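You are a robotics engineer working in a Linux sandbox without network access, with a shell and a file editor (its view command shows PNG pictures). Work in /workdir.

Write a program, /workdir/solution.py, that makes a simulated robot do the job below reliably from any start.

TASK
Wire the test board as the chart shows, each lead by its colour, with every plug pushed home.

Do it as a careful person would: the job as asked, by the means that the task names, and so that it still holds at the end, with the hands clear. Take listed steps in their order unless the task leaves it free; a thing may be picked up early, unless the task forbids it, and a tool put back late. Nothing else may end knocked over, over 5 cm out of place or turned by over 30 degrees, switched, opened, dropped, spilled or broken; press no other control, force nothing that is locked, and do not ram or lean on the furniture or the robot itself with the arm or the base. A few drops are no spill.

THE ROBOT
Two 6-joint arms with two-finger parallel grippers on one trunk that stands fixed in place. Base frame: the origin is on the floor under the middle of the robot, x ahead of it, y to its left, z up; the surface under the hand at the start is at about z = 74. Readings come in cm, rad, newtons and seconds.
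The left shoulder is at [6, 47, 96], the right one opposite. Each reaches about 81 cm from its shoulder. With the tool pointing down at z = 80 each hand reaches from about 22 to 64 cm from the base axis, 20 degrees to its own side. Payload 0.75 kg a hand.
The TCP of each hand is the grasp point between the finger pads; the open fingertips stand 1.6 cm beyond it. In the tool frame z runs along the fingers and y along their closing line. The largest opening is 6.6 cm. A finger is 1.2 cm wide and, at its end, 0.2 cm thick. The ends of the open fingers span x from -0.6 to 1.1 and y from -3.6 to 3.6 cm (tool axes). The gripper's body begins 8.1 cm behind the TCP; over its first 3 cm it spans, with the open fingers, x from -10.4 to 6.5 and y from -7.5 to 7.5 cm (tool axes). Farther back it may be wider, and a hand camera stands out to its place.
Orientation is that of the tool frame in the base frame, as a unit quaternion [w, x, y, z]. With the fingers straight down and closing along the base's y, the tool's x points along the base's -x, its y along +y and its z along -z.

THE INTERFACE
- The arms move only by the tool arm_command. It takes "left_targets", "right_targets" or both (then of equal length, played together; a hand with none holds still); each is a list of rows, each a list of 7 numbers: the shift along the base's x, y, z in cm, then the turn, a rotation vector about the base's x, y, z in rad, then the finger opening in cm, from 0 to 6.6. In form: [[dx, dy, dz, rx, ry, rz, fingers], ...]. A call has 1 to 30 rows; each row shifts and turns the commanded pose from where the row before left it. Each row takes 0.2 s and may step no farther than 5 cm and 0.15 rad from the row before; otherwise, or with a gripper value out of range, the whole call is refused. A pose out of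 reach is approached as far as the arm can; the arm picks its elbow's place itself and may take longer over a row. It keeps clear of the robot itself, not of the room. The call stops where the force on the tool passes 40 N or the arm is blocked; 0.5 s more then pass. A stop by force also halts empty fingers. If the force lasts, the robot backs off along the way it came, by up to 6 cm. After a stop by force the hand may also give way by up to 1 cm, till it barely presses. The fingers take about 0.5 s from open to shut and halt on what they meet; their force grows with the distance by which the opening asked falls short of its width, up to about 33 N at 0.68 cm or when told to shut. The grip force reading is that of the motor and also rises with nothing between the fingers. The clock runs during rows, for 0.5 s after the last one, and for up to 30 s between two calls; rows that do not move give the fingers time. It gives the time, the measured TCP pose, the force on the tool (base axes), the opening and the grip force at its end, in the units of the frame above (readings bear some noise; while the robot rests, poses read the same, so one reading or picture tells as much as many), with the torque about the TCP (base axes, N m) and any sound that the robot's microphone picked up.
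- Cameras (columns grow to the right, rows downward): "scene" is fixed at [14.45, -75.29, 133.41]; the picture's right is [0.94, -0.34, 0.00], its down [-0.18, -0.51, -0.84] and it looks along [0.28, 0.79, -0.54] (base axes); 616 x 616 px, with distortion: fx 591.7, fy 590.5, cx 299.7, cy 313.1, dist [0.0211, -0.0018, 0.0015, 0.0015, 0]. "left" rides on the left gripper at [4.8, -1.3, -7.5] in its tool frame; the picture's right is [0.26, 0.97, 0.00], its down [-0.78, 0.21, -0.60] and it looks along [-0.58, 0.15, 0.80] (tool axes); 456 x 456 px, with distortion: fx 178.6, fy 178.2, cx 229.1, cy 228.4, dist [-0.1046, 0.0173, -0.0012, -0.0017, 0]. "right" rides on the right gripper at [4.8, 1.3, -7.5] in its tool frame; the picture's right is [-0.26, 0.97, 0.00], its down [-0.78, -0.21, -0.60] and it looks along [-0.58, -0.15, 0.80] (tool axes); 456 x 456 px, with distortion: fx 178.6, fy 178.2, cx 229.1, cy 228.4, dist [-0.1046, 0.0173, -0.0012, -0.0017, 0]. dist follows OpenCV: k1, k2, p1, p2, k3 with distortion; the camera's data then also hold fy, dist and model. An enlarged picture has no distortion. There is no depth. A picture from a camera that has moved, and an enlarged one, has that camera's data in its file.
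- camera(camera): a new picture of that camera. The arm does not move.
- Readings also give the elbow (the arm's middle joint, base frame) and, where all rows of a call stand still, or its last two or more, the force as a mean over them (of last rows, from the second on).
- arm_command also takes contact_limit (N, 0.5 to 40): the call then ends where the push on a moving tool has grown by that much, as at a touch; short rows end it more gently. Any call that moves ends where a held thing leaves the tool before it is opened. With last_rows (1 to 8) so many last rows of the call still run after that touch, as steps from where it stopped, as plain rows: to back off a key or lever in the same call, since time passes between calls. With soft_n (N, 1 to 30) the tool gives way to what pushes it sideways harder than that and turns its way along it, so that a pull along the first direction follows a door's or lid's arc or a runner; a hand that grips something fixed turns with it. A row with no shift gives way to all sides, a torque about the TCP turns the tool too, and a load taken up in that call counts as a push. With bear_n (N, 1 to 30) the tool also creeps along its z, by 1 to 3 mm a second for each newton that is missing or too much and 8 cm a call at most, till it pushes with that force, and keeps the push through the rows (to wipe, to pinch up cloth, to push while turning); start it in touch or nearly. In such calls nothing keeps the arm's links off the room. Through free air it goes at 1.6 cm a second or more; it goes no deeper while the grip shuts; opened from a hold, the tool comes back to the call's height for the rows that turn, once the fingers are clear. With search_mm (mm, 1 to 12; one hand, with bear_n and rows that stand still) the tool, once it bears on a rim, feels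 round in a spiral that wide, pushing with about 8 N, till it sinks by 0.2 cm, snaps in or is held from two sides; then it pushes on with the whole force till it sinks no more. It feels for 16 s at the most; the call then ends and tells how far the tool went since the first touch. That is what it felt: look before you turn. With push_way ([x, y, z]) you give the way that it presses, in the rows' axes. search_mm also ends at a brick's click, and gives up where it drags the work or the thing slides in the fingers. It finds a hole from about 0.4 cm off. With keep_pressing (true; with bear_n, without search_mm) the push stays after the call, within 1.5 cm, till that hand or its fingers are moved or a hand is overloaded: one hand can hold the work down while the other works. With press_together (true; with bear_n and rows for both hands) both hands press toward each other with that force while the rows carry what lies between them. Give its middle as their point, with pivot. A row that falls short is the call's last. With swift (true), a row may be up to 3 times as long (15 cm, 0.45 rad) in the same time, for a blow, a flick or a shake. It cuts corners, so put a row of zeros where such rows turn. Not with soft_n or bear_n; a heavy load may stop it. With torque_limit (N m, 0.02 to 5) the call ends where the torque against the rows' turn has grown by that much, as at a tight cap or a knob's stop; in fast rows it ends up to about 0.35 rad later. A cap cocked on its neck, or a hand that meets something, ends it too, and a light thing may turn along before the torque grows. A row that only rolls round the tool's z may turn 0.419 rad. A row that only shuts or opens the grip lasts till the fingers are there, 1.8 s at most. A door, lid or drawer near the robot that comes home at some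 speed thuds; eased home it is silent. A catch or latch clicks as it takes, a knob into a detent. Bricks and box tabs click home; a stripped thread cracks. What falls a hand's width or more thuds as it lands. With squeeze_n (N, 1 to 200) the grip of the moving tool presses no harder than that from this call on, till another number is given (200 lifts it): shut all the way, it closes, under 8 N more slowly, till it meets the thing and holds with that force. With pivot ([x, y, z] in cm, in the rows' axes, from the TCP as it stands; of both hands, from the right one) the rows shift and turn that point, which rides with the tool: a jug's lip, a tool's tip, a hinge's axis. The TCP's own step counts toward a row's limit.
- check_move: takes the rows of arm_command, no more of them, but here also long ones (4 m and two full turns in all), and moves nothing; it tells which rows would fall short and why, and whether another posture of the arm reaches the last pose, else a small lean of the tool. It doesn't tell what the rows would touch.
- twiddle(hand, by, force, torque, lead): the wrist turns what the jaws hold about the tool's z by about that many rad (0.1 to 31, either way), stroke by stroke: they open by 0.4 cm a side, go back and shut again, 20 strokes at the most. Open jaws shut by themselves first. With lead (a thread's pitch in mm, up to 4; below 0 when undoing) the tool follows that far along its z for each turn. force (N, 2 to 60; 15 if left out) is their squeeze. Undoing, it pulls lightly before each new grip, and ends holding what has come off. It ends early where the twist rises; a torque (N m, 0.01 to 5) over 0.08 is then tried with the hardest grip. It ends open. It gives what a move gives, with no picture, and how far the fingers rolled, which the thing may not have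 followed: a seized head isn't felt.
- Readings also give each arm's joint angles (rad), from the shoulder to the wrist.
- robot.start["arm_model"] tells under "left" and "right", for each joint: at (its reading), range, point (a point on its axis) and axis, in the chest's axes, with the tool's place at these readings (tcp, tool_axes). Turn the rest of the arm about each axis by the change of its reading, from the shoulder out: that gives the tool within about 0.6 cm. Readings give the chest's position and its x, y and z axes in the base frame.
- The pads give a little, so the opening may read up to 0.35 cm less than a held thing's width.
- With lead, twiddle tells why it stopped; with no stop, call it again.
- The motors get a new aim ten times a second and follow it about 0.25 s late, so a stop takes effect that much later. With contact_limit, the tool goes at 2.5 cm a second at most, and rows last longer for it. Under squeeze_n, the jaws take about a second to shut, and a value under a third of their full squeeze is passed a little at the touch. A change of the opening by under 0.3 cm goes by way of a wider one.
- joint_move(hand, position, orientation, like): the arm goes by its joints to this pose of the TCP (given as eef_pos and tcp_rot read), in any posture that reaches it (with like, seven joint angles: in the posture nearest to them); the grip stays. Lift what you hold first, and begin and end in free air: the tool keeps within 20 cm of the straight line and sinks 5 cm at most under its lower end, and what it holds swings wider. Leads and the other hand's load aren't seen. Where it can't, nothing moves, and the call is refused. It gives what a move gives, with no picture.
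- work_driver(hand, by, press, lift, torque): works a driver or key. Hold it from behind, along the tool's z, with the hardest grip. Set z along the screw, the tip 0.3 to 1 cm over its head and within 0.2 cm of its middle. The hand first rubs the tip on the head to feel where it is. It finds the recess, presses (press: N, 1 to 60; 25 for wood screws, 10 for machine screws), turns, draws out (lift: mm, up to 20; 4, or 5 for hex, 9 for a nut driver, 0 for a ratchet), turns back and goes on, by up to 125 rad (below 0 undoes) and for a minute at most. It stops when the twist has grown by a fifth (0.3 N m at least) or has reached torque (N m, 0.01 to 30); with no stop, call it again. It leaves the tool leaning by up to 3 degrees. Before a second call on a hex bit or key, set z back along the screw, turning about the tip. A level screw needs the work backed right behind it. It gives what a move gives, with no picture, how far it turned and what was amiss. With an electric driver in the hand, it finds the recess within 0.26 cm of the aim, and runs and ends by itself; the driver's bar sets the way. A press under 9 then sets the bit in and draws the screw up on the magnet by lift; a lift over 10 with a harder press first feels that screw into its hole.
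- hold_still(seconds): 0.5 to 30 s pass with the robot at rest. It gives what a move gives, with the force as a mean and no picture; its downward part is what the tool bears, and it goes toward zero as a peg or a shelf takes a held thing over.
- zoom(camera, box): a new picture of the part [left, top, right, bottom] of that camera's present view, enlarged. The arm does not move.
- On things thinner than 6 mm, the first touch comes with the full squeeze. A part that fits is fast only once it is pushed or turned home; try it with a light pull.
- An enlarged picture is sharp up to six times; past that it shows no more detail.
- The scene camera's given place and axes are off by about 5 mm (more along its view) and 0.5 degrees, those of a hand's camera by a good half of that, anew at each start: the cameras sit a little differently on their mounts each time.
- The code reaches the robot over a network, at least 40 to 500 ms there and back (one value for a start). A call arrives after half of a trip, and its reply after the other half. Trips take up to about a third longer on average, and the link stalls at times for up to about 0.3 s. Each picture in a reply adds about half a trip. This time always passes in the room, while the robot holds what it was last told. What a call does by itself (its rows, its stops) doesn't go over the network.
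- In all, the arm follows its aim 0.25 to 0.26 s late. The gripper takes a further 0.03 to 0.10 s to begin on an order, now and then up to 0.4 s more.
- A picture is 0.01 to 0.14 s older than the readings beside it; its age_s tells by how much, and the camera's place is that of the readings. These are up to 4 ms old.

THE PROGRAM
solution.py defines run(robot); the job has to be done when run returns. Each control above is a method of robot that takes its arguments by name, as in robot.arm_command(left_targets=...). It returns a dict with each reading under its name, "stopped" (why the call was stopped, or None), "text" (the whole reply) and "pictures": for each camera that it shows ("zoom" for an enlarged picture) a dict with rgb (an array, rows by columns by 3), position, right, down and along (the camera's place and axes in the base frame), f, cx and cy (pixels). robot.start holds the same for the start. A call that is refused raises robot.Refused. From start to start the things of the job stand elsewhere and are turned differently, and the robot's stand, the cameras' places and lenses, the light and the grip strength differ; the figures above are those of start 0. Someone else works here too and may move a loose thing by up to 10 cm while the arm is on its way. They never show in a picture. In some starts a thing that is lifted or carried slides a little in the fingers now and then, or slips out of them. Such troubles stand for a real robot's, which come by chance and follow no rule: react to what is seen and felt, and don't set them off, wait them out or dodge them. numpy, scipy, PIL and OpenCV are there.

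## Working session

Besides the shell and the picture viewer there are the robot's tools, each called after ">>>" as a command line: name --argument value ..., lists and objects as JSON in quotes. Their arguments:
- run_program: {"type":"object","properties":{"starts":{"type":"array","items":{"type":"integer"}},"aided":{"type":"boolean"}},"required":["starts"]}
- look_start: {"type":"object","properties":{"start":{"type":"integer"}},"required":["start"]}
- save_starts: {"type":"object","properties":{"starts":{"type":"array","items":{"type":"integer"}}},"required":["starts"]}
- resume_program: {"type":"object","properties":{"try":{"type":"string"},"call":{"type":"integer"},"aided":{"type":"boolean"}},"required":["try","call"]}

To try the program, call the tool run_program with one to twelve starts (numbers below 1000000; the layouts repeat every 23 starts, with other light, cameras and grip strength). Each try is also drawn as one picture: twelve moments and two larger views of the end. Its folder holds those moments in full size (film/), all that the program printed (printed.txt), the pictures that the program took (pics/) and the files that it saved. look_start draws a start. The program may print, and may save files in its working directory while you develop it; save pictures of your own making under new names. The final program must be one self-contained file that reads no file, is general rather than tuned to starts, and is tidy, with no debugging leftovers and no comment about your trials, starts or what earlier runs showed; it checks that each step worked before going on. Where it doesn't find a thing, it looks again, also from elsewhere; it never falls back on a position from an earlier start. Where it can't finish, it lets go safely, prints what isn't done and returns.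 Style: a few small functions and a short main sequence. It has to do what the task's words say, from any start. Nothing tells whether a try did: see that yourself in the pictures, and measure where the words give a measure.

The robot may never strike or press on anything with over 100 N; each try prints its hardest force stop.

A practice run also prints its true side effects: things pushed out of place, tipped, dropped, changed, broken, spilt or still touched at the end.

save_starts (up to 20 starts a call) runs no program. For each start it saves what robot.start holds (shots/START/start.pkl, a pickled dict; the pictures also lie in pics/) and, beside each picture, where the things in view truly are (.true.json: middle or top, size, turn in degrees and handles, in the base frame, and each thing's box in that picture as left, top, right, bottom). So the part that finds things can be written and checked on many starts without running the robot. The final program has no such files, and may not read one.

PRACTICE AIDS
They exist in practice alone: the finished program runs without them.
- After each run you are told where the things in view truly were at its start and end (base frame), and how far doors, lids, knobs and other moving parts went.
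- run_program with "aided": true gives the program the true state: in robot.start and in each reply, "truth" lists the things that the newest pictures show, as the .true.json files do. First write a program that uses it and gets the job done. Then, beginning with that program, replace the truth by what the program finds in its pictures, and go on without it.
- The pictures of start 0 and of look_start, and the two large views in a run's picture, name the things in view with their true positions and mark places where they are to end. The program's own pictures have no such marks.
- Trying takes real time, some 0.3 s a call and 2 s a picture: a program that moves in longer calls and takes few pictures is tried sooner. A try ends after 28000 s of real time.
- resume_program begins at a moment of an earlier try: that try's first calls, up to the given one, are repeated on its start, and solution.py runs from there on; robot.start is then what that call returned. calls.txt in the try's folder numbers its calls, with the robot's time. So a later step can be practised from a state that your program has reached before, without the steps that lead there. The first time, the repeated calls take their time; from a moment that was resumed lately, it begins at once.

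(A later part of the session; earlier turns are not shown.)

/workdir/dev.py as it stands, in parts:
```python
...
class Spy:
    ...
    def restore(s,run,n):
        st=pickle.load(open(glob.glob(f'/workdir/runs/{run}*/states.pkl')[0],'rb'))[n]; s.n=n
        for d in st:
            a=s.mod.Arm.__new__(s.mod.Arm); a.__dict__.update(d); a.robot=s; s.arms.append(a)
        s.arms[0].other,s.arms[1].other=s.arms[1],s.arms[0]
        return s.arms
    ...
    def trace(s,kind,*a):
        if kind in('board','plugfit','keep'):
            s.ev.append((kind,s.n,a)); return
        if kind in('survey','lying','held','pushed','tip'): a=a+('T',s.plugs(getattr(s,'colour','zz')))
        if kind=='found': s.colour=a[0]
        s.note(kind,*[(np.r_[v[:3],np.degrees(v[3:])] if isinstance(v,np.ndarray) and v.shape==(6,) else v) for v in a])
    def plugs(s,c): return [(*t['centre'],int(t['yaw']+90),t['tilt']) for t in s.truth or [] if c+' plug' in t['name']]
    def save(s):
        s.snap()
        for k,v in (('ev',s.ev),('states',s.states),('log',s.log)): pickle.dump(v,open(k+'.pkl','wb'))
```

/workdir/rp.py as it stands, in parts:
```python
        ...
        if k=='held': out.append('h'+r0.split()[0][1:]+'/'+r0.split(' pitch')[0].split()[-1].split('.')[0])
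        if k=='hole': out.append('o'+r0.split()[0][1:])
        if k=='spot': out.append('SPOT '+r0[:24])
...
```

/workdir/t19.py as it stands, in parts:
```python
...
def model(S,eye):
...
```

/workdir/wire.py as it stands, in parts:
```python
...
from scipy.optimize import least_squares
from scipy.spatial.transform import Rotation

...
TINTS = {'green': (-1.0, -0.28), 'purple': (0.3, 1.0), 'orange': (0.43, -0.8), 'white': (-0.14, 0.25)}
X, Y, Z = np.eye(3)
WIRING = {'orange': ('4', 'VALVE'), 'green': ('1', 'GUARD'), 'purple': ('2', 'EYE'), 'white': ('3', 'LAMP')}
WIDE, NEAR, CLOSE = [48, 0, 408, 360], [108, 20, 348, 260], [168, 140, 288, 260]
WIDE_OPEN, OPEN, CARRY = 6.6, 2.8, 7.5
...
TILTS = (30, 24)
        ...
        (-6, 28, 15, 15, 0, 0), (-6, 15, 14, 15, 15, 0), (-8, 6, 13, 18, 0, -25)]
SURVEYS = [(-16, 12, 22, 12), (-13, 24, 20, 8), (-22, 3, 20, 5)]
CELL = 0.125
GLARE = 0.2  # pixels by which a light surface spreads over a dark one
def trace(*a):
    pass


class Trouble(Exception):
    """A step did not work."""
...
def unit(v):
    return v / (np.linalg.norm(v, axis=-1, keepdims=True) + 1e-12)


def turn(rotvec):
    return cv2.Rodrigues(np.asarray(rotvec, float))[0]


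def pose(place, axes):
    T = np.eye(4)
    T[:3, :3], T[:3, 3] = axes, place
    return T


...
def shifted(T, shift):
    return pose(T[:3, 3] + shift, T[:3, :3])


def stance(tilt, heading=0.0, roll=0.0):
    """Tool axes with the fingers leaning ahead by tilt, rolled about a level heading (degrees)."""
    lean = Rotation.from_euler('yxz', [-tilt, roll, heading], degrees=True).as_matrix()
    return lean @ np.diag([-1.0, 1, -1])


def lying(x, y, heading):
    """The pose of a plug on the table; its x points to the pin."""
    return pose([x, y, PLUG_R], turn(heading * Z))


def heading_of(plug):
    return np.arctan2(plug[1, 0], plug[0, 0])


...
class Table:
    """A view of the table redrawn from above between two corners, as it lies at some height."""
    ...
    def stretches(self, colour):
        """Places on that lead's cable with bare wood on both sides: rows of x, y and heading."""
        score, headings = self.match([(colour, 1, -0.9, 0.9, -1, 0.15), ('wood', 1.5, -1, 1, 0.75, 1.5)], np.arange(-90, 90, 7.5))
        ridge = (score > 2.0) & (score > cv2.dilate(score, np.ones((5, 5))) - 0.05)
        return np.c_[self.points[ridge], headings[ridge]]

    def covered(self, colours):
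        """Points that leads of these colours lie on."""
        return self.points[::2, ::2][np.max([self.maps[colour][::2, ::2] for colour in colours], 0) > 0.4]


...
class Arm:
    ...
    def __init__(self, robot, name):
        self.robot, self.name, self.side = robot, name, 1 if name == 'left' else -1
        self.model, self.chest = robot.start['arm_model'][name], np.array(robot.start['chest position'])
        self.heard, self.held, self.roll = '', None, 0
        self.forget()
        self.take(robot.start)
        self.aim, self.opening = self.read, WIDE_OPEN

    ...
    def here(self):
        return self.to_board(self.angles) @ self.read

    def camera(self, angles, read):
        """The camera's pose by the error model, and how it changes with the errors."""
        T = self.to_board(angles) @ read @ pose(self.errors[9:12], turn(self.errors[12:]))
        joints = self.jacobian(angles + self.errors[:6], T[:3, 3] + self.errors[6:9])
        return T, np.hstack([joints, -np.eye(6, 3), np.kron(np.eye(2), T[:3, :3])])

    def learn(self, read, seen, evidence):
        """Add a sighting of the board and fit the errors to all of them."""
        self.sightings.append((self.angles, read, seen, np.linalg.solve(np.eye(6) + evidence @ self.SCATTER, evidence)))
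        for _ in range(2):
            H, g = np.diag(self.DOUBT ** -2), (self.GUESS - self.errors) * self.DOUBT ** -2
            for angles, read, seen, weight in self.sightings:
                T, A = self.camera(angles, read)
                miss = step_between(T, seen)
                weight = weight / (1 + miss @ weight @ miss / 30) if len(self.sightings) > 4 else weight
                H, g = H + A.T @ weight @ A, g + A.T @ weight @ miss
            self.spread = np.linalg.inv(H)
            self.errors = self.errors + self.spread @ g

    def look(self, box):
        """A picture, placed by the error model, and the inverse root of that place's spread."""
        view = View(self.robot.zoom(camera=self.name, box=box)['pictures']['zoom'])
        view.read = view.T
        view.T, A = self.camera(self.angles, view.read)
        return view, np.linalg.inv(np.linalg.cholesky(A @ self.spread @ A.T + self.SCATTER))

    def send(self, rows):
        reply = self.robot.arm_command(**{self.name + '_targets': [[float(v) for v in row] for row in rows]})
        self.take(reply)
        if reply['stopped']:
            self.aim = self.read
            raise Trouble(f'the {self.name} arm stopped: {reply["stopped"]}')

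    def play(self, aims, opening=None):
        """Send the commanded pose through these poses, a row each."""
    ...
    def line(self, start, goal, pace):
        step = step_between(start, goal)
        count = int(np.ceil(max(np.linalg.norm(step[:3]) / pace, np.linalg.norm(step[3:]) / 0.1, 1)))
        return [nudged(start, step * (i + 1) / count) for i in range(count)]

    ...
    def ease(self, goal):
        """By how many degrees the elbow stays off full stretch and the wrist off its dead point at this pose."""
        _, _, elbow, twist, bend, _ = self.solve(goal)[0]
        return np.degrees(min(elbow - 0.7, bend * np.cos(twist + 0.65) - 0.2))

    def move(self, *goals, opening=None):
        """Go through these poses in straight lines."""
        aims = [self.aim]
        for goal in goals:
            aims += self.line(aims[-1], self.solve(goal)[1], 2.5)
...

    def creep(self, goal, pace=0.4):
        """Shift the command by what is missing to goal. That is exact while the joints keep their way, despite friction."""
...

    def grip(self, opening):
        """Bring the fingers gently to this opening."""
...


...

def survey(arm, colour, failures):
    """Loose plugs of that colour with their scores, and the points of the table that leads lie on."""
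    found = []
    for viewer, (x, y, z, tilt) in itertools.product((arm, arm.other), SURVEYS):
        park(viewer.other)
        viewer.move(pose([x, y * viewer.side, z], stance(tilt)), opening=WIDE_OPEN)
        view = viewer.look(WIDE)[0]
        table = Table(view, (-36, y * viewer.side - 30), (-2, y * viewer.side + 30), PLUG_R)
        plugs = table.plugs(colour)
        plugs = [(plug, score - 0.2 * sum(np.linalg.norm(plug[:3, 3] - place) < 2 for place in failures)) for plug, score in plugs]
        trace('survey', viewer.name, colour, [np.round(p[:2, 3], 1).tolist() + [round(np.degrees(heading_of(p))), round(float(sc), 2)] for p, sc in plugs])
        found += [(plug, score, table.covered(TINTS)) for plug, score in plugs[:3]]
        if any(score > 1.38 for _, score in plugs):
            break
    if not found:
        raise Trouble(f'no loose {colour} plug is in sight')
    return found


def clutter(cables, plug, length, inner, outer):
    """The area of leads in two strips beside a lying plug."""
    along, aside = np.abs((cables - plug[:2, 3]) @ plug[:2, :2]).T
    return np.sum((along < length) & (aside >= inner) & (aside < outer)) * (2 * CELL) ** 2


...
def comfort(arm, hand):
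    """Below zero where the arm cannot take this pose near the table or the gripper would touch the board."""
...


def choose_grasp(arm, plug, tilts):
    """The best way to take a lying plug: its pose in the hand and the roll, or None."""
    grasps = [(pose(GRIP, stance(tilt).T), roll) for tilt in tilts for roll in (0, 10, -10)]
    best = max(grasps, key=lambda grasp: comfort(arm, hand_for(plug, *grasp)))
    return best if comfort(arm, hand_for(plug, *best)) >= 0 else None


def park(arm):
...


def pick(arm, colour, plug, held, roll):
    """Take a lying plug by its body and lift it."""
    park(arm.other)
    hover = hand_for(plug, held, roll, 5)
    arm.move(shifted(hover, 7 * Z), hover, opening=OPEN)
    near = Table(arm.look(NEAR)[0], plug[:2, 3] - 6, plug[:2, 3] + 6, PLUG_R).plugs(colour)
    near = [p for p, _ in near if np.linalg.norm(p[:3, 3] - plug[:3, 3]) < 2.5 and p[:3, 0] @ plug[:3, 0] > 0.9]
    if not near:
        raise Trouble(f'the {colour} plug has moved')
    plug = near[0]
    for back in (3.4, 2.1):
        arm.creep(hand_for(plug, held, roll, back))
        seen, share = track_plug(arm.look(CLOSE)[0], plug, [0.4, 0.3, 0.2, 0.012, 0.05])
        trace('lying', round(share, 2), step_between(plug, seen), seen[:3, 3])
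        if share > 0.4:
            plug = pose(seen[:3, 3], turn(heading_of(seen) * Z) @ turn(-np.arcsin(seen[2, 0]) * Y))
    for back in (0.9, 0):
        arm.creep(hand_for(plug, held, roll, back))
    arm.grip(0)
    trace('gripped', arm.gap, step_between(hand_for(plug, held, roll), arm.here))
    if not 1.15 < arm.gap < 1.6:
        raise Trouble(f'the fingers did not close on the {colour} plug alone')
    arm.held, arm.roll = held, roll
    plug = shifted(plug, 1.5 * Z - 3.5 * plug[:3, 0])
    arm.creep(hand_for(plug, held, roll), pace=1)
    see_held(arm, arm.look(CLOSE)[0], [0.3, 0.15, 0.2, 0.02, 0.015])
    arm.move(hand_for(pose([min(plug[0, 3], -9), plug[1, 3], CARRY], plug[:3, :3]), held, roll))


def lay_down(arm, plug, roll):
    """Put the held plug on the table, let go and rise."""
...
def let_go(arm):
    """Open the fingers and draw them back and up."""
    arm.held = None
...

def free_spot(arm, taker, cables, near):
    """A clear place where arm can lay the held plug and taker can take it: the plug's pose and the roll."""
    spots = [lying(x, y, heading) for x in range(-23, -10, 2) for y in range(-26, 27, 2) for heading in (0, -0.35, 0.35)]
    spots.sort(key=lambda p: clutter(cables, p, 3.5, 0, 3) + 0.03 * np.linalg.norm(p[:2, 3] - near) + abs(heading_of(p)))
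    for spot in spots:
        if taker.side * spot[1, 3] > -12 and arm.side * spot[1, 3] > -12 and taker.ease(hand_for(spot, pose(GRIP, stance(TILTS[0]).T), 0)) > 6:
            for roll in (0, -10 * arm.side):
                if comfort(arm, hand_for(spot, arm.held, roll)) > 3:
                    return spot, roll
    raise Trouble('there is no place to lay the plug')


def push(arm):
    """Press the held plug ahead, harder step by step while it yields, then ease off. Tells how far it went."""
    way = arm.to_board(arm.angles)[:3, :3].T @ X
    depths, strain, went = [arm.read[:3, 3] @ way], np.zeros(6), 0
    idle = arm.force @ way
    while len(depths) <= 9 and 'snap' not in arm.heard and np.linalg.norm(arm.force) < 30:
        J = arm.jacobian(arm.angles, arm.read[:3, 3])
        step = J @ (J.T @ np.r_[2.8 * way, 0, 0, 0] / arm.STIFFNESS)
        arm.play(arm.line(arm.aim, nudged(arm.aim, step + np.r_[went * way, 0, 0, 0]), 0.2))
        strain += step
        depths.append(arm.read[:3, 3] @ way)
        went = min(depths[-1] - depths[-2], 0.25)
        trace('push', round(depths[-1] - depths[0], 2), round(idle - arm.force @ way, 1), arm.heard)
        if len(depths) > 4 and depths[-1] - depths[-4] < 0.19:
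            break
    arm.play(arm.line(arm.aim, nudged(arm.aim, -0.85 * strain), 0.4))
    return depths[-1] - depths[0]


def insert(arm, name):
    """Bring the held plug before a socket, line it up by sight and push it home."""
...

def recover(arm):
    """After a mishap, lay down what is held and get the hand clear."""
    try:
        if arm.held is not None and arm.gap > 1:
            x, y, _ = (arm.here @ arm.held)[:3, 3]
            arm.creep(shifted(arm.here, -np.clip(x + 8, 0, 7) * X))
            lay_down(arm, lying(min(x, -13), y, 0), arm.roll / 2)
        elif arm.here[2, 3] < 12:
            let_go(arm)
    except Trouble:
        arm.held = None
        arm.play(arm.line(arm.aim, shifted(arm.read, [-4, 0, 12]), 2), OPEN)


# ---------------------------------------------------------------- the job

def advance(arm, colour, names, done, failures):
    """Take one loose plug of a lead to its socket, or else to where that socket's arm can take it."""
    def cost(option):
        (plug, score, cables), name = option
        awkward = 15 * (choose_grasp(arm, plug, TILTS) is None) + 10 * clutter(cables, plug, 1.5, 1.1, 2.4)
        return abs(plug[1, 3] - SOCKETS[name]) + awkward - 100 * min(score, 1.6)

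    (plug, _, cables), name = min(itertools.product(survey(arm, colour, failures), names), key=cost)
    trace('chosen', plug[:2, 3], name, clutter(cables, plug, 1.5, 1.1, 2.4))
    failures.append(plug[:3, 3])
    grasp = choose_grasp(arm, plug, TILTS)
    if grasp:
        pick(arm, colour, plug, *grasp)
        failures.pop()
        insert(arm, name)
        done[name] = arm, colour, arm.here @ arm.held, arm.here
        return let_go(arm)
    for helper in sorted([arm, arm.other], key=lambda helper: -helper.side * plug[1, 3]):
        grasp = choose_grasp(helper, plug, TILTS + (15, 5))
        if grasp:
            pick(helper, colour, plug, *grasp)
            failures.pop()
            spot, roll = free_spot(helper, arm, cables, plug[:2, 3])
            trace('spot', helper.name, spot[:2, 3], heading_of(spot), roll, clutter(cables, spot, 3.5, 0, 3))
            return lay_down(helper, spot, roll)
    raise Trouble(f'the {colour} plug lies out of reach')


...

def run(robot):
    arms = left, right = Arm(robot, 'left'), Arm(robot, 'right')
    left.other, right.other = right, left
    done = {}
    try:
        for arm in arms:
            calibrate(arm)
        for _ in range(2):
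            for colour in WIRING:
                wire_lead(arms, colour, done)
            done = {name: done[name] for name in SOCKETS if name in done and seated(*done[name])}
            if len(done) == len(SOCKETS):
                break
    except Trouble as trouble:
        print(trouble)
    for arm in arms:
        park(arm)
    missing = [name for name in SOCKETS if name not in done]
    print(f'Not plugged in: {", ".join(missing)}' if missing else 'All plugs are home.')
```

```bash
cd /workdir; grep -h " seated " runs/017_start17/notes.txt runs/017_start14/notes.txt | cut -c1-100; sed -i "s/'o'+r0.split()\[0\]\[1:\]/'o'+r0.split()[0].lstrip('0')/" rp.py
python - <<'E'
s=open('wire.py').read()
def cut(a,b,new):
    global s
    i=s.index(a); j=s.index(b,i) if b else len(s)
    s=s[:i]+new+s[j:]
s=s.replace("WIRING = {'orange': ('4', 'VALVE'), 'green': ('1', 'GUARD'), 'purple': ('2', 'EYE'), 'white': ('3', 'LAMP')}",
"WIRING = {'orange': ('VALVE', '4'), 'green': ('GUARD', '1'), 'purple': ('EYE', '2'), 'white': ('LAMP', '3')}\nLANES = {'purple': 27, 'white': -27, 'orange': -11, 'green': 11}")
s=s.replace("WIDE, NEAR, CLOSE = [48, 0, 408, 360],","WIDE, HIGH, NEAR, CLOSE = [48, 0, 408, 360], [98, 0, 358, 260],")
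s=s.replace("SURVEYS = [(-16, 12, 22, 12), (-13, 24, 20, 8), (-22, 3, 20, 5)]\n","FINGER, PINCH = 1.6, 2.4\n")
s=s.replace("""        if reply['stopped']:
            self.aim = self.read
            raise Trouble(f'the {self.name} arm stopped: {reply["stopped"]}')
""","""        if reply['stopped'] or 'out of reach' in reply['text']:
            self.aim = self.read
            raise Trouble(f'the {self.name} arm stopped: {reply["stopped"] or "out of reach"}')
""")
cut("def survey(arm","def clutter(",'''def survey(arms, colour, count):
    """Look over the table for so many loose plugs of that colour: the best view and its plugs."""
    views = []
    for y in sorted(LANES.values(), key=lambda y: abs(y - 0.9 * LANES[colour])):
        arm = arms[y < 0]
        park(arm.other)
        arm.move(pose([-24, y, 35], stance(14)), opening=WIDE_OPEN)
        table = Table(arm.look(HIGH)[0], (-37, y - 27), (-1, y + 27), 0.6)
        found = table.plugs(colour)[:count]
        trace('survey', arm.name, colour, y, [np.round(p[:2, 3], 1).tolist() + [round(np.degrees(heading_of(p))), round(float(sc), 2)] for p, sc in found])
        worth = [score - 0.03 * max(abs(plug[1, 3] - y) - 12, 0) for plug, score in found]
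        views.append((sum(worth) + 1e-4 * len(table.covered([colour])), table, [plug for plug, _ in found]))
        if len(found) == count and min(worth) > 1.45:
            break
    return max(views, key=lambda view: view[0])[1:]


''')
cut("def free_spot(","def push(","")
cut("def advance(","def run(",'''def tips_at(arm, place, heading, tilt):
    """The hand's pose with its fingertips at place, leaning toward or away from the shoulder if its reach needs that."""
    away = unit((place + arm.errors[6:9] - arm.shoulder) * [1, 1, 0])
    leans = [turn(np.radians(angle) * np.cross(away, Z)) @ stance(tilt, heading) for angle in sorted(range(-20, 41, 5), key=abs)]
    return max((pose(place - FINGER * axes[:, 2], axes) for axes in leans), key=lambda hand: min(arm.ease(hand), 8))


def pinch_pose(arm, spot, tilt, height):
    """The hand's pose for closing across the cable at spot, with its fingertips at that height."""
    axes = stance(tilt, -arm.side * (-arm.side * np.degrees(spot[2]) % 180))
    return pose([*spot[:2], height + 0.5 * abs(axes[2, 0])] - FINGER * axes[:, 2], axes)


def choose_pinch(arms, spots, worth):
    """The best of these spots on a cable that an arm reaches, the first arm if it can: the arm, the spot, the tilt."""
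    order = np.argsort(-worth)
    for loss, arm in itertools.product((1, 3, 30), arms):
        for spot in spots[order[worth[order] > worth.max() - loss]][::4]:
            for tilt in (0, 8, -8, 16, -16, 24, -24):
                if min(comfort(arm, pinch_pose(arm, spot, tilt, height)) for height in (0, 12)) > 4:
                    return arm, spot, tilt
    raise Trouble('the cable lies out of reach')


def pinch(arm, colour, spot, tilt):
    """Take a lying cable between the fingertips and raise it a little. Tells the hand's heading."""
    park(arm.other)
    over = pose([-22, arm.side * max(arm.side * spot[1], 8), 22], stance(0, -60 * arm.side))
    arm.move(over, pinch_pose(arm, spot, tilt, 12), pinch_pose(arm, spot, tilt, 5.5), opening=PINCH)
    near = Table(arm.look(NEAR)[0], spot[:2] - 5, spot[:2] + 5, 0.25).stretches(colour)
    near = near[(np.linalg.norm(near[:, :2] - spot[:2], axis=1) < 2) & (np.abs(np.cos(near[:, 2] - spot[2])) > 0.8)]
    if not len(near):
        raise Trouble(f'the {colour} lead has moved')
    spot = np.r_[near[np.linalg.norm(near[:, :2] - spot[:2], axis=1).argmin(), :2], spot[2]]
    for height in (3, 1.6, 0.6, -0.1):
        arm.creep(pinch_pose(arm, spot, tilt, height))
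    arm.grip(0)
    trace('pinched', arm.name, spot, tilt, arm.gap, arm.force)
    if not 0.1 < arm.gap < 0.55:
        raise Trouble(f'the fingers did not close on the {colour} cable alone')
    arm.move(pinch_pose(arm, spot, tilt, 8))
    return -arm.side * (-arm.side * np.degrees(spot[2]) % 180)


def trail(arm, heading, tilt, touch, end, length):
    """Let what hangs by length from the fingers come down at touch, trail it to end and let go."""
    for degrees in (90, 70, 50, 30, 15, 0):
        angle = np.radians(degrees)
        place = np.r_[touch + np.cos(angle) * (end - touch), 1.5 + (length - 1.5) * np.sin(angle) + 4 * (degrees == 90)]
        yield tips_at(arm, place, heading, tilt * np.sin(angle))


def lay_out(arms, colour, table, plugs):
    """Lift a loose lead clear by the middle of its cable and lay it in its lane, plugs ahead, or as near as the arm gets."""
    spots = table.stretches(colour)
    if not len(spots):
        raise Trouble(f'the {colour} lead is not in sight')
    ends = [plug[:2, 3] for plug in plugs] or [[0, spots[:, 1].mean()]]
    arm, spot, tilt = choose_pinch(arms, spots, np.linalg.norm(spots[:, None, :2] - ends, axis=2).min(1))
    touch, end = np.array([[-6, LANES[colour]], [-30, LANES[colour]]] if arm is arms[0] else [[-9, 4 * arm.side], [-30, -4 * arm.side]])
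    trace('layout', arm.name, colour, spot, tilt, touch)
    heading = pinch(arm, colour, spot, tilt)
    arm.move(tips_at(arm, np.array([-22, arm.side * max(arm.side * spot[1], 3), 28]), heading, tilt))
    heading = np.degrees(np.arctan2(*(touch - end)[::-1])) - 90 * arm.side
    path = list(trail(arm, heading, tilt, touch, end, 23.5))
    arm.move(path[0])
    arm.robot.hold_still(seconds=2)
    trace('hanging', arm.gap)
    arm.move(*path[1:])
    arm.grip(PINCH)
    arm.move(shifted(path[-1], 12 * Z))
    return arm is arms[0]


def draw_out(arms, colour, table, plug):
    """Lift an awkward plug by the cable behind it and lay it on a clear place, pointing at the board."""
    spots, cables = table.stretches(colour), table.covered(TINTS)
    behind = np.linalg.norm(spots[:, :2] - plug[:2] @ [-7, 0, 0, 1], axis=1)
    if not np.any(behind < 4):
        raise Trouble(f'the cable behind the {colour} plug is covered')
    arm, spot, tilt = choose_pinch(arms, spots[behind < 4], -behind[behind < 4])
    ys = arms[0].side * (np.arange(3, 24) if arm is arms[0] else np.arange(-3, 1))
    y = min(ys, key=lambda y: clutter(cables, lying(-13, y, 0), 4, 0, 3) + 0.05 * abs(y - plug[1, 3]))
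    trace('drawout', arm.name, colour, spot, tilt, y)
    heading = pinch(arm, colour, spot, tilt)
    arm.move(tips_at(arm, np.array([min(spot[0], -14), arm.side * max(arm.side * spot[1], 0), 14]), heading, tilt))
    forward = (plug[:2, 3] - spot[:2]) @ [np.cos(np.radians(heading)), np.sin(np.radians(heading))] > 0
    path = list(trail(arm, 0 if forward else -180 * arm.side, 0, np.array([-12, y]), np.array([-20, y]), 9))
    arm.move(*path)
    arm.grip(PINCH)
    arm.move(shifted(path[-1], 12 * Z))


def crossed(table, colour):
    """Whether another lead touches this one."""
    own, others = table.covered([colour]), table.covered(set(TINTS) - {colour})
    return len(others) > 0 and np.sum(cKDTree(others).query(own)[0] < 0.5) > 3


def in_lane(colour, plugs):
    return len(plugs) == 2 and all(abs(plug[1, 3] - LANES[colour]) < 9.5 for plug in plugs)


def handy(arm, table, plug):
    """Whether the arm can take this plug, with room for its fingers."""
    trace('handy', clutter(table.covered(TINTS), plug, 1.2, 1.1, 1.7), choose_grasp(arm, plug) is not None)
    return choose_grasp(arm, plug) is not None and clutter(table.covered(TINTS), plug, 1.2, 1.1, 1.7) < 0.6


def owner_first(arms, colour):
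    return arms if LANES[colour] > 0 else arms[::-1]


def sort_lead(arms, colour):
    """Bring a lead to its lane, or toward it."""
    table, plugs = survey(arms, colour, 2)
    if not in_lane(colour, plugs):
        lay_out(owner_first(arms, colour), colour, table, plugs)


def wire_lead(arms, colour, done):
    """Plug in the loose ends of a lead, the outer one first; lay it anew where it lies badly."""
    arm, laid = owner_first(arms, colour)[0], 0
    for _ in range(9):
        names = [name for name in WIRING[colour] if name not in done]
        if not names:
            return
        try:
            table, plugs = survey(arms, colour, len(names))
            plugs.sort(key=lambda plug: -arm.side * plug[1] @ [-8, 0, 0, 1])
            ready = len(plugs) == len(names) and all([handy(arm, table, plug) for plug in plugs])
            trace('state', colour, ready, crossed(table, colour), in_lane(colour, plugs), laid)
            if len(names) == 2 and laid < 3 and not (ready and in_lane(colour, plugs) and (laid or not crossed(table, colour))):
                laid += lay_out(owner_first(arms, colour), colour, table, plugs)
            elif not plugs:
                raise Trouble(f'no loose {colour} plug is in sight')
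            elif choose_grasp(arm, plugs[0]) is None or (not ready and laid < 2):
                laid += 1
                draw_out(owner_first(arms, colour), colour, table, plugs[0])
            else:
                trace('chosen', plugs[0][:2, 3], names[0])
                laid = 0
                pick(arm, colour, plugs[0], *choose_grasp(arm, plugs[0]))
                insert(arm, names[0])
                done[names[0]] = arm, colour, arm.here @ arm.held, arm.here
                let_go(arm)
        except Trouble as trouble:
            recover(arms, trouble)


''')
s=s.replace('''def choose_grasp(arm, plug, tilts):''','''def choose_grasp(arm, plug):''').replace("for tilt in tilts for roll","for tilt in TILTS for roll")
cut("def recover(","# ---------------------------------------------------------------- the job",'''def recover(arms, trouble):
    """After a mishap, lay down what is held and get the hands clear."""
    print(f'{trouble}; trying again')
    trace('TROUBLE', str(trouble))
    for arm in arms:
        try:
            if arm.held is not None and arm.gap > 1:
                x, y, _ = (arm.here @ arm.held)[:3, 3]
                arm.creep(shifted(arm.here, -np.clip(x + 8, 0, 7) * X))
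                lay_down(arm, lying(min(x, -13), y, 0), arm.roll / 2)
            elif arm.here[2, 3] < 12 or not arm.opening:
                let_go(arm)
        except Trouble:
            arm.held = None
            arm.play(arm.line(arm.aim, shifted(arm.read, [-4, 0, 12]), 2), OPEN)


''')
s=s.replace('''        for _ in range(2):
            for colour in WIRING:''','''        for colour in LANES:
            try:
                sort_lead(arms, colour)
            except Trouble as trouble:
                recover(arms, trouble)
        for _ in range(2):
            for colour in WIRING:''')
s=s.replace("from scipy.spatial.transform","from scipy.spatial import cKDTree\nfrom scipy.spatial.transform")
s=s.replace("        self.heard, self.held, self.roll = '', None, 0\n","        self.shoulder = self.chest + self.model['point'][0]\n        self.heard, self.held, self.roll = '', None, 0\n")
s=s.replace("plug = shifted(plug, 1.5 * Z - 3.5 * plug[:3, 0])","plug = shifted(plug, 3 * Z - 3.5 * plug[:3, 0])")
open('wire.py','w').write(s)
E
cat > solution.py <<'E'
import sys; sys.path.insert(0,'/workdir')
import wire, dev
from wire import *
def run(robot):
    robot=dev.Spy(robot,wire)
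    try: main(robot)
    finally: robot.save()
def main(robot):
    arms=tuple(robot.restore('017_start17',34))
    for a in arms: a.shoulder=a.chest+a.model['point'][0]; print(a.shoulder)
    for c in LANES:
        try: sort_lead(arms,c)
        except Trouble as t: recover(arms,t)
        robot.camera(camera='scene')
    done={}
    for c in WIRING:
        wire_lead(arms,c,done)
        robot.camera(camera='scene')
E
python - <<'E'
import re
s=open('/workdir/dev.py').read()
s=s.replace("if kind in('survey','lying','held','pushed','tip'):","if kind=='survey': s.colour=a[1]\n        if kind in('survey','lying','held','pushed','tip','hanging'):")
s=s.replace("if kind=='found': s.colour=a[0]","if kind=='found': return")
s=s.replace("    def plugs(s,c): return [(*t['centre'],","    def plugs(s,c): return [(*np.round(np.array(t['centre'])-s.arms[0].errors[6:9],1).tolist(),")
open('/workdir/dev.py','w').write(s)
E
python -c "import wire"
```

```text
[392|665|1237] seated green 0.0 [0. 0. 0. 0. 0. 0.]
[395|673|1245] seated green 0.0 [0. 0. 0. 0. 0. 0.]
[399|683|1256] seated orange 0.11 [-0.33 -0.12 -0.4  -0.01  2.47 -0.46]
[402|688|1265] seated orange 0.2 [ 0.19  0.01  0.21 -0.02 -1.75  1.62]
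[405|694|1271] seated white 0.74 [-0.07 -0.07  0.04 -0.01  0.46  0.93]
[700|1289|2227] seated white 0.7 [-0.11 -0.08  0.18 -0.01 -0.94  2.24]
[703|1293|2232] seated orange 0.81 [ 0.06  0.05 -0.09  0.   -1.09  0.24]
[706|1297|2237] seated orange 0.87 [-0.1   0.15  0.    0.    1.77 -1.27]
[709|1302|2242] seated white 0.75 [-0.07  0.    0.02  0.   -0.9   0.02]
[427|641|1220] seated purple 0.85 [-0.02 -0.06 -0.06 -0.01  3.36  0.03]
[430|645|1226] seated green 0.85 [-0.17 -0.01  0.07 -0.03  2.37  0.  ]
[433|650|1232] seated green 0.13 [-0.03  0.04  0.16  0.02 -2.46  0.47]
[436|655|1237] seated purple 0.76 [-0.13  0.2   0.08  0.01 -0.53 -4.14]
[440|664|1245] seated orange 0.8 [ 0.11 -0.06 -0.24 -0.01 -1.07  1.98]
[443|668|1250] seated orange 0.81 [-0.17  0.06  0.06  0.01  1.23 -0.55]
[446|672|1255] seated white 0.82 [-0.12  0.03  0.1  -0.    0.35  0.45]
[624|1012|1795] seated purple 0.87 [-0.03 -0.08 -0.1  -0.01  2.65  0.44]
[627|1016|1801] seated green 0.87 [-0.18 -0.03  0.06 -0.03  2.11  0.31]
[630|1021|1806] seated purple 0.72 [-0.11  0.17  0.02  0.01 -0.54 -3.43]
[634|1030|1816] seated orange 0.81 [ 0.09 -0.06 -0.26 -0.   -0.85  1.9 ]
[637|1034|1822] seated orange 0.75 [-0.13  0.05  0.02  0.01  1.82 -0.69]
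[640|1038|1828] seated white 0.83 [-0.13  0.02  0.12 -0.    0.78  0.31]
```

>>> resume_program --try "017_start17" --call 34 --aided true

```text
start 17: the program ran to its end; ended at 1038 s after 498 calls; force stops 2, the hardest at 49 N; side effects: none; picture: runs/020_start17/film.png
truly, at the start (base frame, cm): green lead middle [36.5, -9.8, 74.3]; green plug middle [48.9, -5.2, 74.7], turned -89.0 degrees; green plug middle [49.0, -13.8, 74.7], turned -89.0 degrees; purple lead middle [34.0, 16.6, 74.5]; purple plug middle [37.6, 28.4, 74.7], turned -46.0 degrees; purple plug middle [48.5, 21.4, 74.7], turned -62.0 degrees; white lead middle [32.7, -37.5, 74.3]; white plug middle [41.3, -27.5, 74.7], turned -60.0 degrees; white plug middle [45.6, -35.0, 74.7], turned -60.0 degrees; orange lead middle [34.8, 14.6, 74.4]; orange plug middle [48.2, 11.6, 74.7], turned -116.0 degrees; orange plug middle [42.9, 4.9, 74.7], turned -121.0 degrees; wiring chart middle [74.3, -14.8, 90.3], turned -91.0 degrees
truly, at the end (base frame, cm): green lead middle [39.7, 10.1, 76.4]; green plug middle [51.9, 15.5, 78.5], turned -90.0 degrees; green plug middle [51.9, 4.5, 78.5], turned -90.0 degrees; purple lead middle [29.0, -2.2, 74.4]; purple plug middle [37.4, -7.7, 74.7], turned -154.0 degrees; purple plug middle [39.0, -11.3, 74.7], turned -111.0 degrees; white lead middle [41.4, -19.3, 76.8]; white plug middle [51.8, -5.5, 78.4], turned -89.0 degrees; white plug middle [51.9, -33.0, 78.4], turned -90.0 degrees; orange lead middle [39.8, -16.4, 76.2]; orange plug middle [51.9, -10.5, 78.5], turned -90.0 degrees; orange plug middle [51.9, -21.5, 78.5], turned -90.0 degrees; wiring chart middle [74.3, -14.8, 90.3], turned -91.0 degrees
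[ 5.99 47.01 91.2 ]
[  5.99 -46.99  91.19]
the fingers did not close on the orange cable alone; trying again
the left arm stopped: stopped in row 3 (left hand): the force on the tool passed its limit at 40 N (the readings are from after the stop); the commanded pose is now the measured one; trying again
the left arm stopped: out of reach; trying again
the left arm stopped: out of reach; trying again
the left arm stopped: out of reach; trying again
the left arm stopped: out of reach; trying again
the left arm stopped: out of reach; trying again
the left arm stopped: out of reach; trying again
the left arm stopped: out of reach; trying again
the left arm stopped: out of reach; trying again
the left arm stopped: out of reach; trying again
the left arm stopped: out of reach; trying again
the right arm stopped: stopped in row 3 (right hand): the force on the tool passed its limit at 49 N (the readings are from after the stop); the commanded pose is now the measured one; trying again
```

```bash
cd /workdir; grep -v -E "\] (creep|push|lying|held|hole|tip|gripped) " runs/020_start17/notes.txt | cut -c1-230 | awk 'NR<=95'
```

```text
[37|47|9] survey left purple 27 [[-16.4, 31.0, 45, 1.78], [-5.5, 24.2, 30, 1.73]] T [(-15.5, 31.1, 0.8, 44, 90), (-4.6, 24.1, 0.8, 28, 90)]
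[41|52|18] survey right white -27 [[-8.5, -32.6, 30, 1.6], [-12.8, -25.0, 30, 1.59]] T [(-11.8, -24.8, 0.8, 30, 90), (-7.5, -32.3, 0.8, 30, 90)]
[44|56|26] survey right orange -11 [[-11.1, 8.3, -30, 1.73], [-5.8, 15.0, -25, 1.63]] T [(-4.9, 14.3, 0.8, -26, 89), (-10.2, 7.6, 0.8, -31, 90)]
[46|60|34] survey right orange -27 [] T [(-4.9, 14.3, 0.8, -26, 89), (-10.2, 7.6, 0.8, -31, 90)]
[49|66|42] survey left orange 11 [[-11.3, 8.3, -30, 1.71], [-5.9, 15.0, -25, 1.66]] T [(-4.9, 14.3, 0.8, -26, 89), (-10.2, 7.6, 0.8, -31, 90)]
[49|66|44] layout left orange [-26.5   20.88   1.18] 0 [-9  4]
[56|87|87] pinched left [-26.25  20.88   1.18] 0 0.58 [ 1.2  1.3 12.7]
[56|87|87] TROUBLE the fingers did not close on the orange cable alone
[62|98|110] survey left green 11 [[-5.0, -10.9, 0, 1.76], [-5.1, -2.2, 0, 1.75]] T [(-4.2, -2.5, 0.8, 1, 90), (-4.1, -11.1, 0.8, 1, 90)]
[62|98|111] layout left green [-25.62  -6.5   -1.44] 16 [-6 11]
[69|114|131] pinched left [-25.38  -6.5   -1.44] 16 0.35 [-4.   8.5  4.7]
[73|124|158] hanging 0.35 T [(-4.6, 15.2, 6.5, 1, 2), (-1.9, 7.4, 6.3, 1, 11)]
[80|138|191] survey right orange -11 [[-11.2, 8.3, -25, 1.73], [-5.9, 15.0, -20, 1.66]] T [(-5.0, 14.3, 0.8, -26, 90), (-10.2, 7.6, 0.8, -28, 90)]
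[82|142|199] survey right orange -27 [] T [(-5.0, 14.3, 0.8, -26, 90), (-10.2, 7.6, 0.8, -28, 90)]
[85|148|208] survey left orange 11 [[-11.2, 8.3, -25, 1.68], [-5.9, 15.0, -25, 1.63]] T [(-5.0, 14.3, 0.8, -26, 90), (-10.2, 7.6, 0.8, -28, 90)]
[85|148|208] handy 0.1875 False
[85|148|208] handy 0.0 False
[85|148|208] state orange False True False 0
[85|148|209] layout left orange [-25.75  22.12   0.79] 0 [-9  4]
[92|165|231]   call 92 left {} F [0.8, -0.6, -1.3] gap 1.95 stopped in row 3 (left hand): the force on the tool passed its limit at 40 N (the readings are from after the stop); the commanded pose is now the measured one []
[92|165|231] TROUBLE the left arm stopped: stopped in row 3 (left hand): the force on the tool passed its limit at 40 N (the readings are from after the stop); the commanded pose is now the measured one
[98|178|250] survey right orange -11 [[-11.2, 8.3, -25, 1.73], [-5.9, 15.0, -25, 1.63]] T [(-5.0, 14.3, 0.8, -26, 90), (-10.2, 7.6, 0.8, -28, 90)]
[100|182|257] survey right orange -27 [] T [(-5.0, 14.3, 0.8, -26, 90), (-10.2, 7.6, 0.8, -28, 90)]
[103|188|266] survey left orange 11 [[-11.3, 8.3, -25, 1.69], [-6.0, 15.0, -25, 1.68]] T [(-5.0, 14.3, 0.8, -26, 90), (-10.2, 7.6, 0.8, -28, 90)]
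[103|188|266] handy 0.3125 False
[103|188|267] handy 0.0 False
[103|188|267] state orange False True False 0
[103|188|268] layout left orange [-25.75  22.12   0.79] 0 [-9  4]
[110|205|293] pinched left [-25.62  21.88   0.79] 0 0.33 [-6.3  5.6 15.6]
[114|216|335] hanging 0.34 T [(-9.0, 6.0, 5.4, 20, 2), (-6.1, 1.3, 7.3, 20, 4)]
[120|230|373] survey right orange -11 [[-11.6, 4.3, 5, 1.71], [-16.9, 2.7, 85, 1.48]] T [(-10.9, 4.1, 1.1, 8, 79), (-16.5, 3.2, 0.8, 83, 90)]
[122|234|380] survey right orange -27 [] T [(-10.9, 4.1, 1.1, 8, 79), (-16.5, 3.2, 0.8, 83, 90)]
[125|239|389] survey left orange 11 [[-11.8, 4.1, 10, 1.71], [-17.1, 2.4, 85, 1.55]] T [(-10.9, 4.1, 1.1, 8, 79), (-16.5, 3.2, 0.8, 83, 90)]
[125|239|389] handy 0.4375 True
[125|239|389] handy 0.3125 True
[125|239|389] state orange True True False 0
[125|239|389] layout right orange [-29.12  -7.    -0.79] 0 [ -6 -11]
[133|259|420] pinched right [-28.25  -6.62  -0.79] 0 0.3 [-4.6 -8.  16.6]
[137|269|454] hanging 0.3 T [(-5.9, -8.8, 3.7, 9, 0), (-6.8, -16.2, 10.5, -3, 4)]
[142|281|482] survey right orange -11 [[-15.1, -13.0, 30, 1.65], [-7.8, -12.2, -15, 1.44]] T [(-7.4, -12.4, 1.2, -16, 77), (-14.3, -12.7, 0.8, 31, 90)]
[144|285|489] survey right orange -27 [[-15.5, -13.0, 35, 1.69], [-8.3, -11.9, -20, 1.52]] T [(-7.4, -12.4, 1.2, -16, 77), (-14.3, -12.7, 0.8, 31, 90)]
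[147|291|497] survey left orange 11 [[-8.1, -12.3, -10, 1.5], [-15.6, -13.0, 30, 1.45]] T [(-7.4, -12.4, 1.2, -16, 77), (-14.3, -12.7, 0.8, 31, 90)]
[149|294|504] survey left orange 27 [] T [(-7.4, -12.4, 1.2, -16, 77), (-14.3, -12.7, 0.8, 31, 90)]
[149|294|504] handy 0.3125 True
[149|294|504] handy 0.0 True
[149|294|504] state orange True True True 1
[149|294|504] chosen [-15.14 -13.05] VALVE
[162|315|547] insert VALVE 0 25.284638897938265
[180|341|647]   call 180 right {} F [-26.9, -3.1, -0.7] gap 1.34 None ['heard: snap']
[181|343|652] pushed snap [ 1.08 -0.06 -0.01] T [(-6.3, -11.4, 0.8, 6, 90), (-1.2, -18.8, 4.6, 0, 89)]
[186|351|666] survey right orange -11 [[-7.1, -11.4, 5, 1.7]] T [(-6.3, -11.4, 0.8, 6, 90), (-1.2, -18.8, 4.6, 0, 89)]
[186|351|666] handy 0.0 True
[186|351|666] state orange True True False 0
[186|351|666] chosen [ -7.1  -11.43] 4
[198|372|704] insert 4 0 34.02329803527256
[213|395|754]   call 213 right {} F [-18.1, -3.8, 0.5] gap 1.33 None ['heard: snap']
[214|397|757] pushed snap [ 1.02 -0.01 -0.05] T [(-1.2, -7.8, 4.6, 0, 90), (-1.2, -18.8, 4.6, 0, 90)]
[221|408|774] survey left green 11 [[-12.8, 1.8, 30, 1.77], [-12.1, 5.4, 0, 1.72]] T [(-11.1, 5.1, 0.8, 2, 90), (-11.7, 2.0, 0.8, 30, 90)]
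[221|408|774] handy 0.0 True
[221|408|774] handy 0.0 True
[221|408|774] state green True True True 0
[221|408|774] layout left green [-31.38   1.62   1.05] 0 [-6 11]
[222|416|781] TROUBLE the left arm stopped: out of reach
[227|426|795] survey left green 11 [[-12.6, 2.0, 30, 1.77], [-12.0, 5.4, 0, 1.7]] T [(-11.1, 5.1, 0.8, 2, 90), (-11.7, 2.0, 0.8, 30, 90)]
[227|426|795] handy 0.0 True
[227|426|795] handy 0.0 True
[227|426|795] state green True True True 0
[227|426|796] layout left green [-31.62  -0.75  -1.31] 0 [-6 11]
[228|433|802] TROUBLE the left arm stopped: out of reach
[233|441|814] survey left green 11 [[-12.6, 1.8, 30, 1.77], [-12.0, 5.4, 0, 1.74]] T [(-11.1, 5.1, 0.8, 2, 90), (-11.7, 2.0, 0.8, 30, 90)]
[233|441|814] handy 0.0 True
[233|441|814] handy 0.0 True
[233|441|814] state green True False True 0
[233|441|814] chosen [-11.97   5.38] GUARD
[245|460|843] insert GUARD 0 20.79296389084784
[262|481|891]   call 262 left {} F [-23.3, 4.4, 0.7] gap 1.34 None ['heard: snap']
[263|483|894] pushed snap [ 1.14  0.09 -0.08] T [(-1.2, 18.2, 4.6, 0, 90), (-10.9, 1.1, 0.8, -35, 90)]
[268|491|905] survey left green 11 [[-11.9, 1.8, -35, 1.73]] T [(-1.2, 18.2, 4.6, 0, 90), (-10.9, 1.1, 0.8, -35, 90)]
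[268|491|905] handy 0.0 True
[268|491|905] state green True False False 0
[268|491|905] chosen [-11.87   1.84] 1
[280|510|932] insert 1 0 21.08888311110582
[295|529|973]   call 295 left {} F [-17.8, 5.3, 1.2] gap 1.35 None ['heard: snap']
[296|531|975] pushed snap [ 1.1   0.03 -0.08] T [(-1.2, 18.2, 4.6, 0, 90), (-1.2, 7.2, 4.6, 0, 89)]
[302|540|987] survey left purple 27 [] T [(-16.0, -4.8, 0.8, 52, 90), (-4.0, -21.4, 0.8, 9, 90)]
[304|544|995] survey left purple 11 [[-17.0, -5.3, 50, 1.78]] T [(-16.0, -4.8, 0.8, 52, 90), (-4.0, -21.4, 0.8, 9, 90)]
[307|550|1004] survey right purple -11 [[-16.8, -5.3, 50, 1.76], [-4.7, -21.5, 10, 1.65]] T [(-16.0, -4.8, 0.8, 52, 90), (-4.0, -21.4, 0.8, 9, 90)]
[307|550|1005] handy 0.0 False
[307|550|1005] handy 0.5 False
[307|550|1005] state purple False True False 0
[307|550|1010] layout right purple [-25.75 -24.5   -0.92] 0 [-9 -4]
[314|573|1035] pinched right [-25.12 -23.75  -0.92] 0 0.29 [-10.8  -5.6  21.1]
[318|583|1059] hanging 0.29 T [(-9.4, 1.2, 7.7, -18, 8), (-11.1, -5.8, 7.3, -19, 10)]
[324|597|1081] survey left purple 27 [] T [(-15.7, -5.0, 0.8, -64, 90), (-14.1, -8.6, 0.8, -21, 90)]
[326|600|1087] survey left purple 11 [[-16.3, -4.2, -65, 1.75], [-15.1, -8.0, -15, 1.39]] T [(-15.7, -5.0, 0.8, -64, 90), (-14.1, -8.6, 0.8, -21, 90)]
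```

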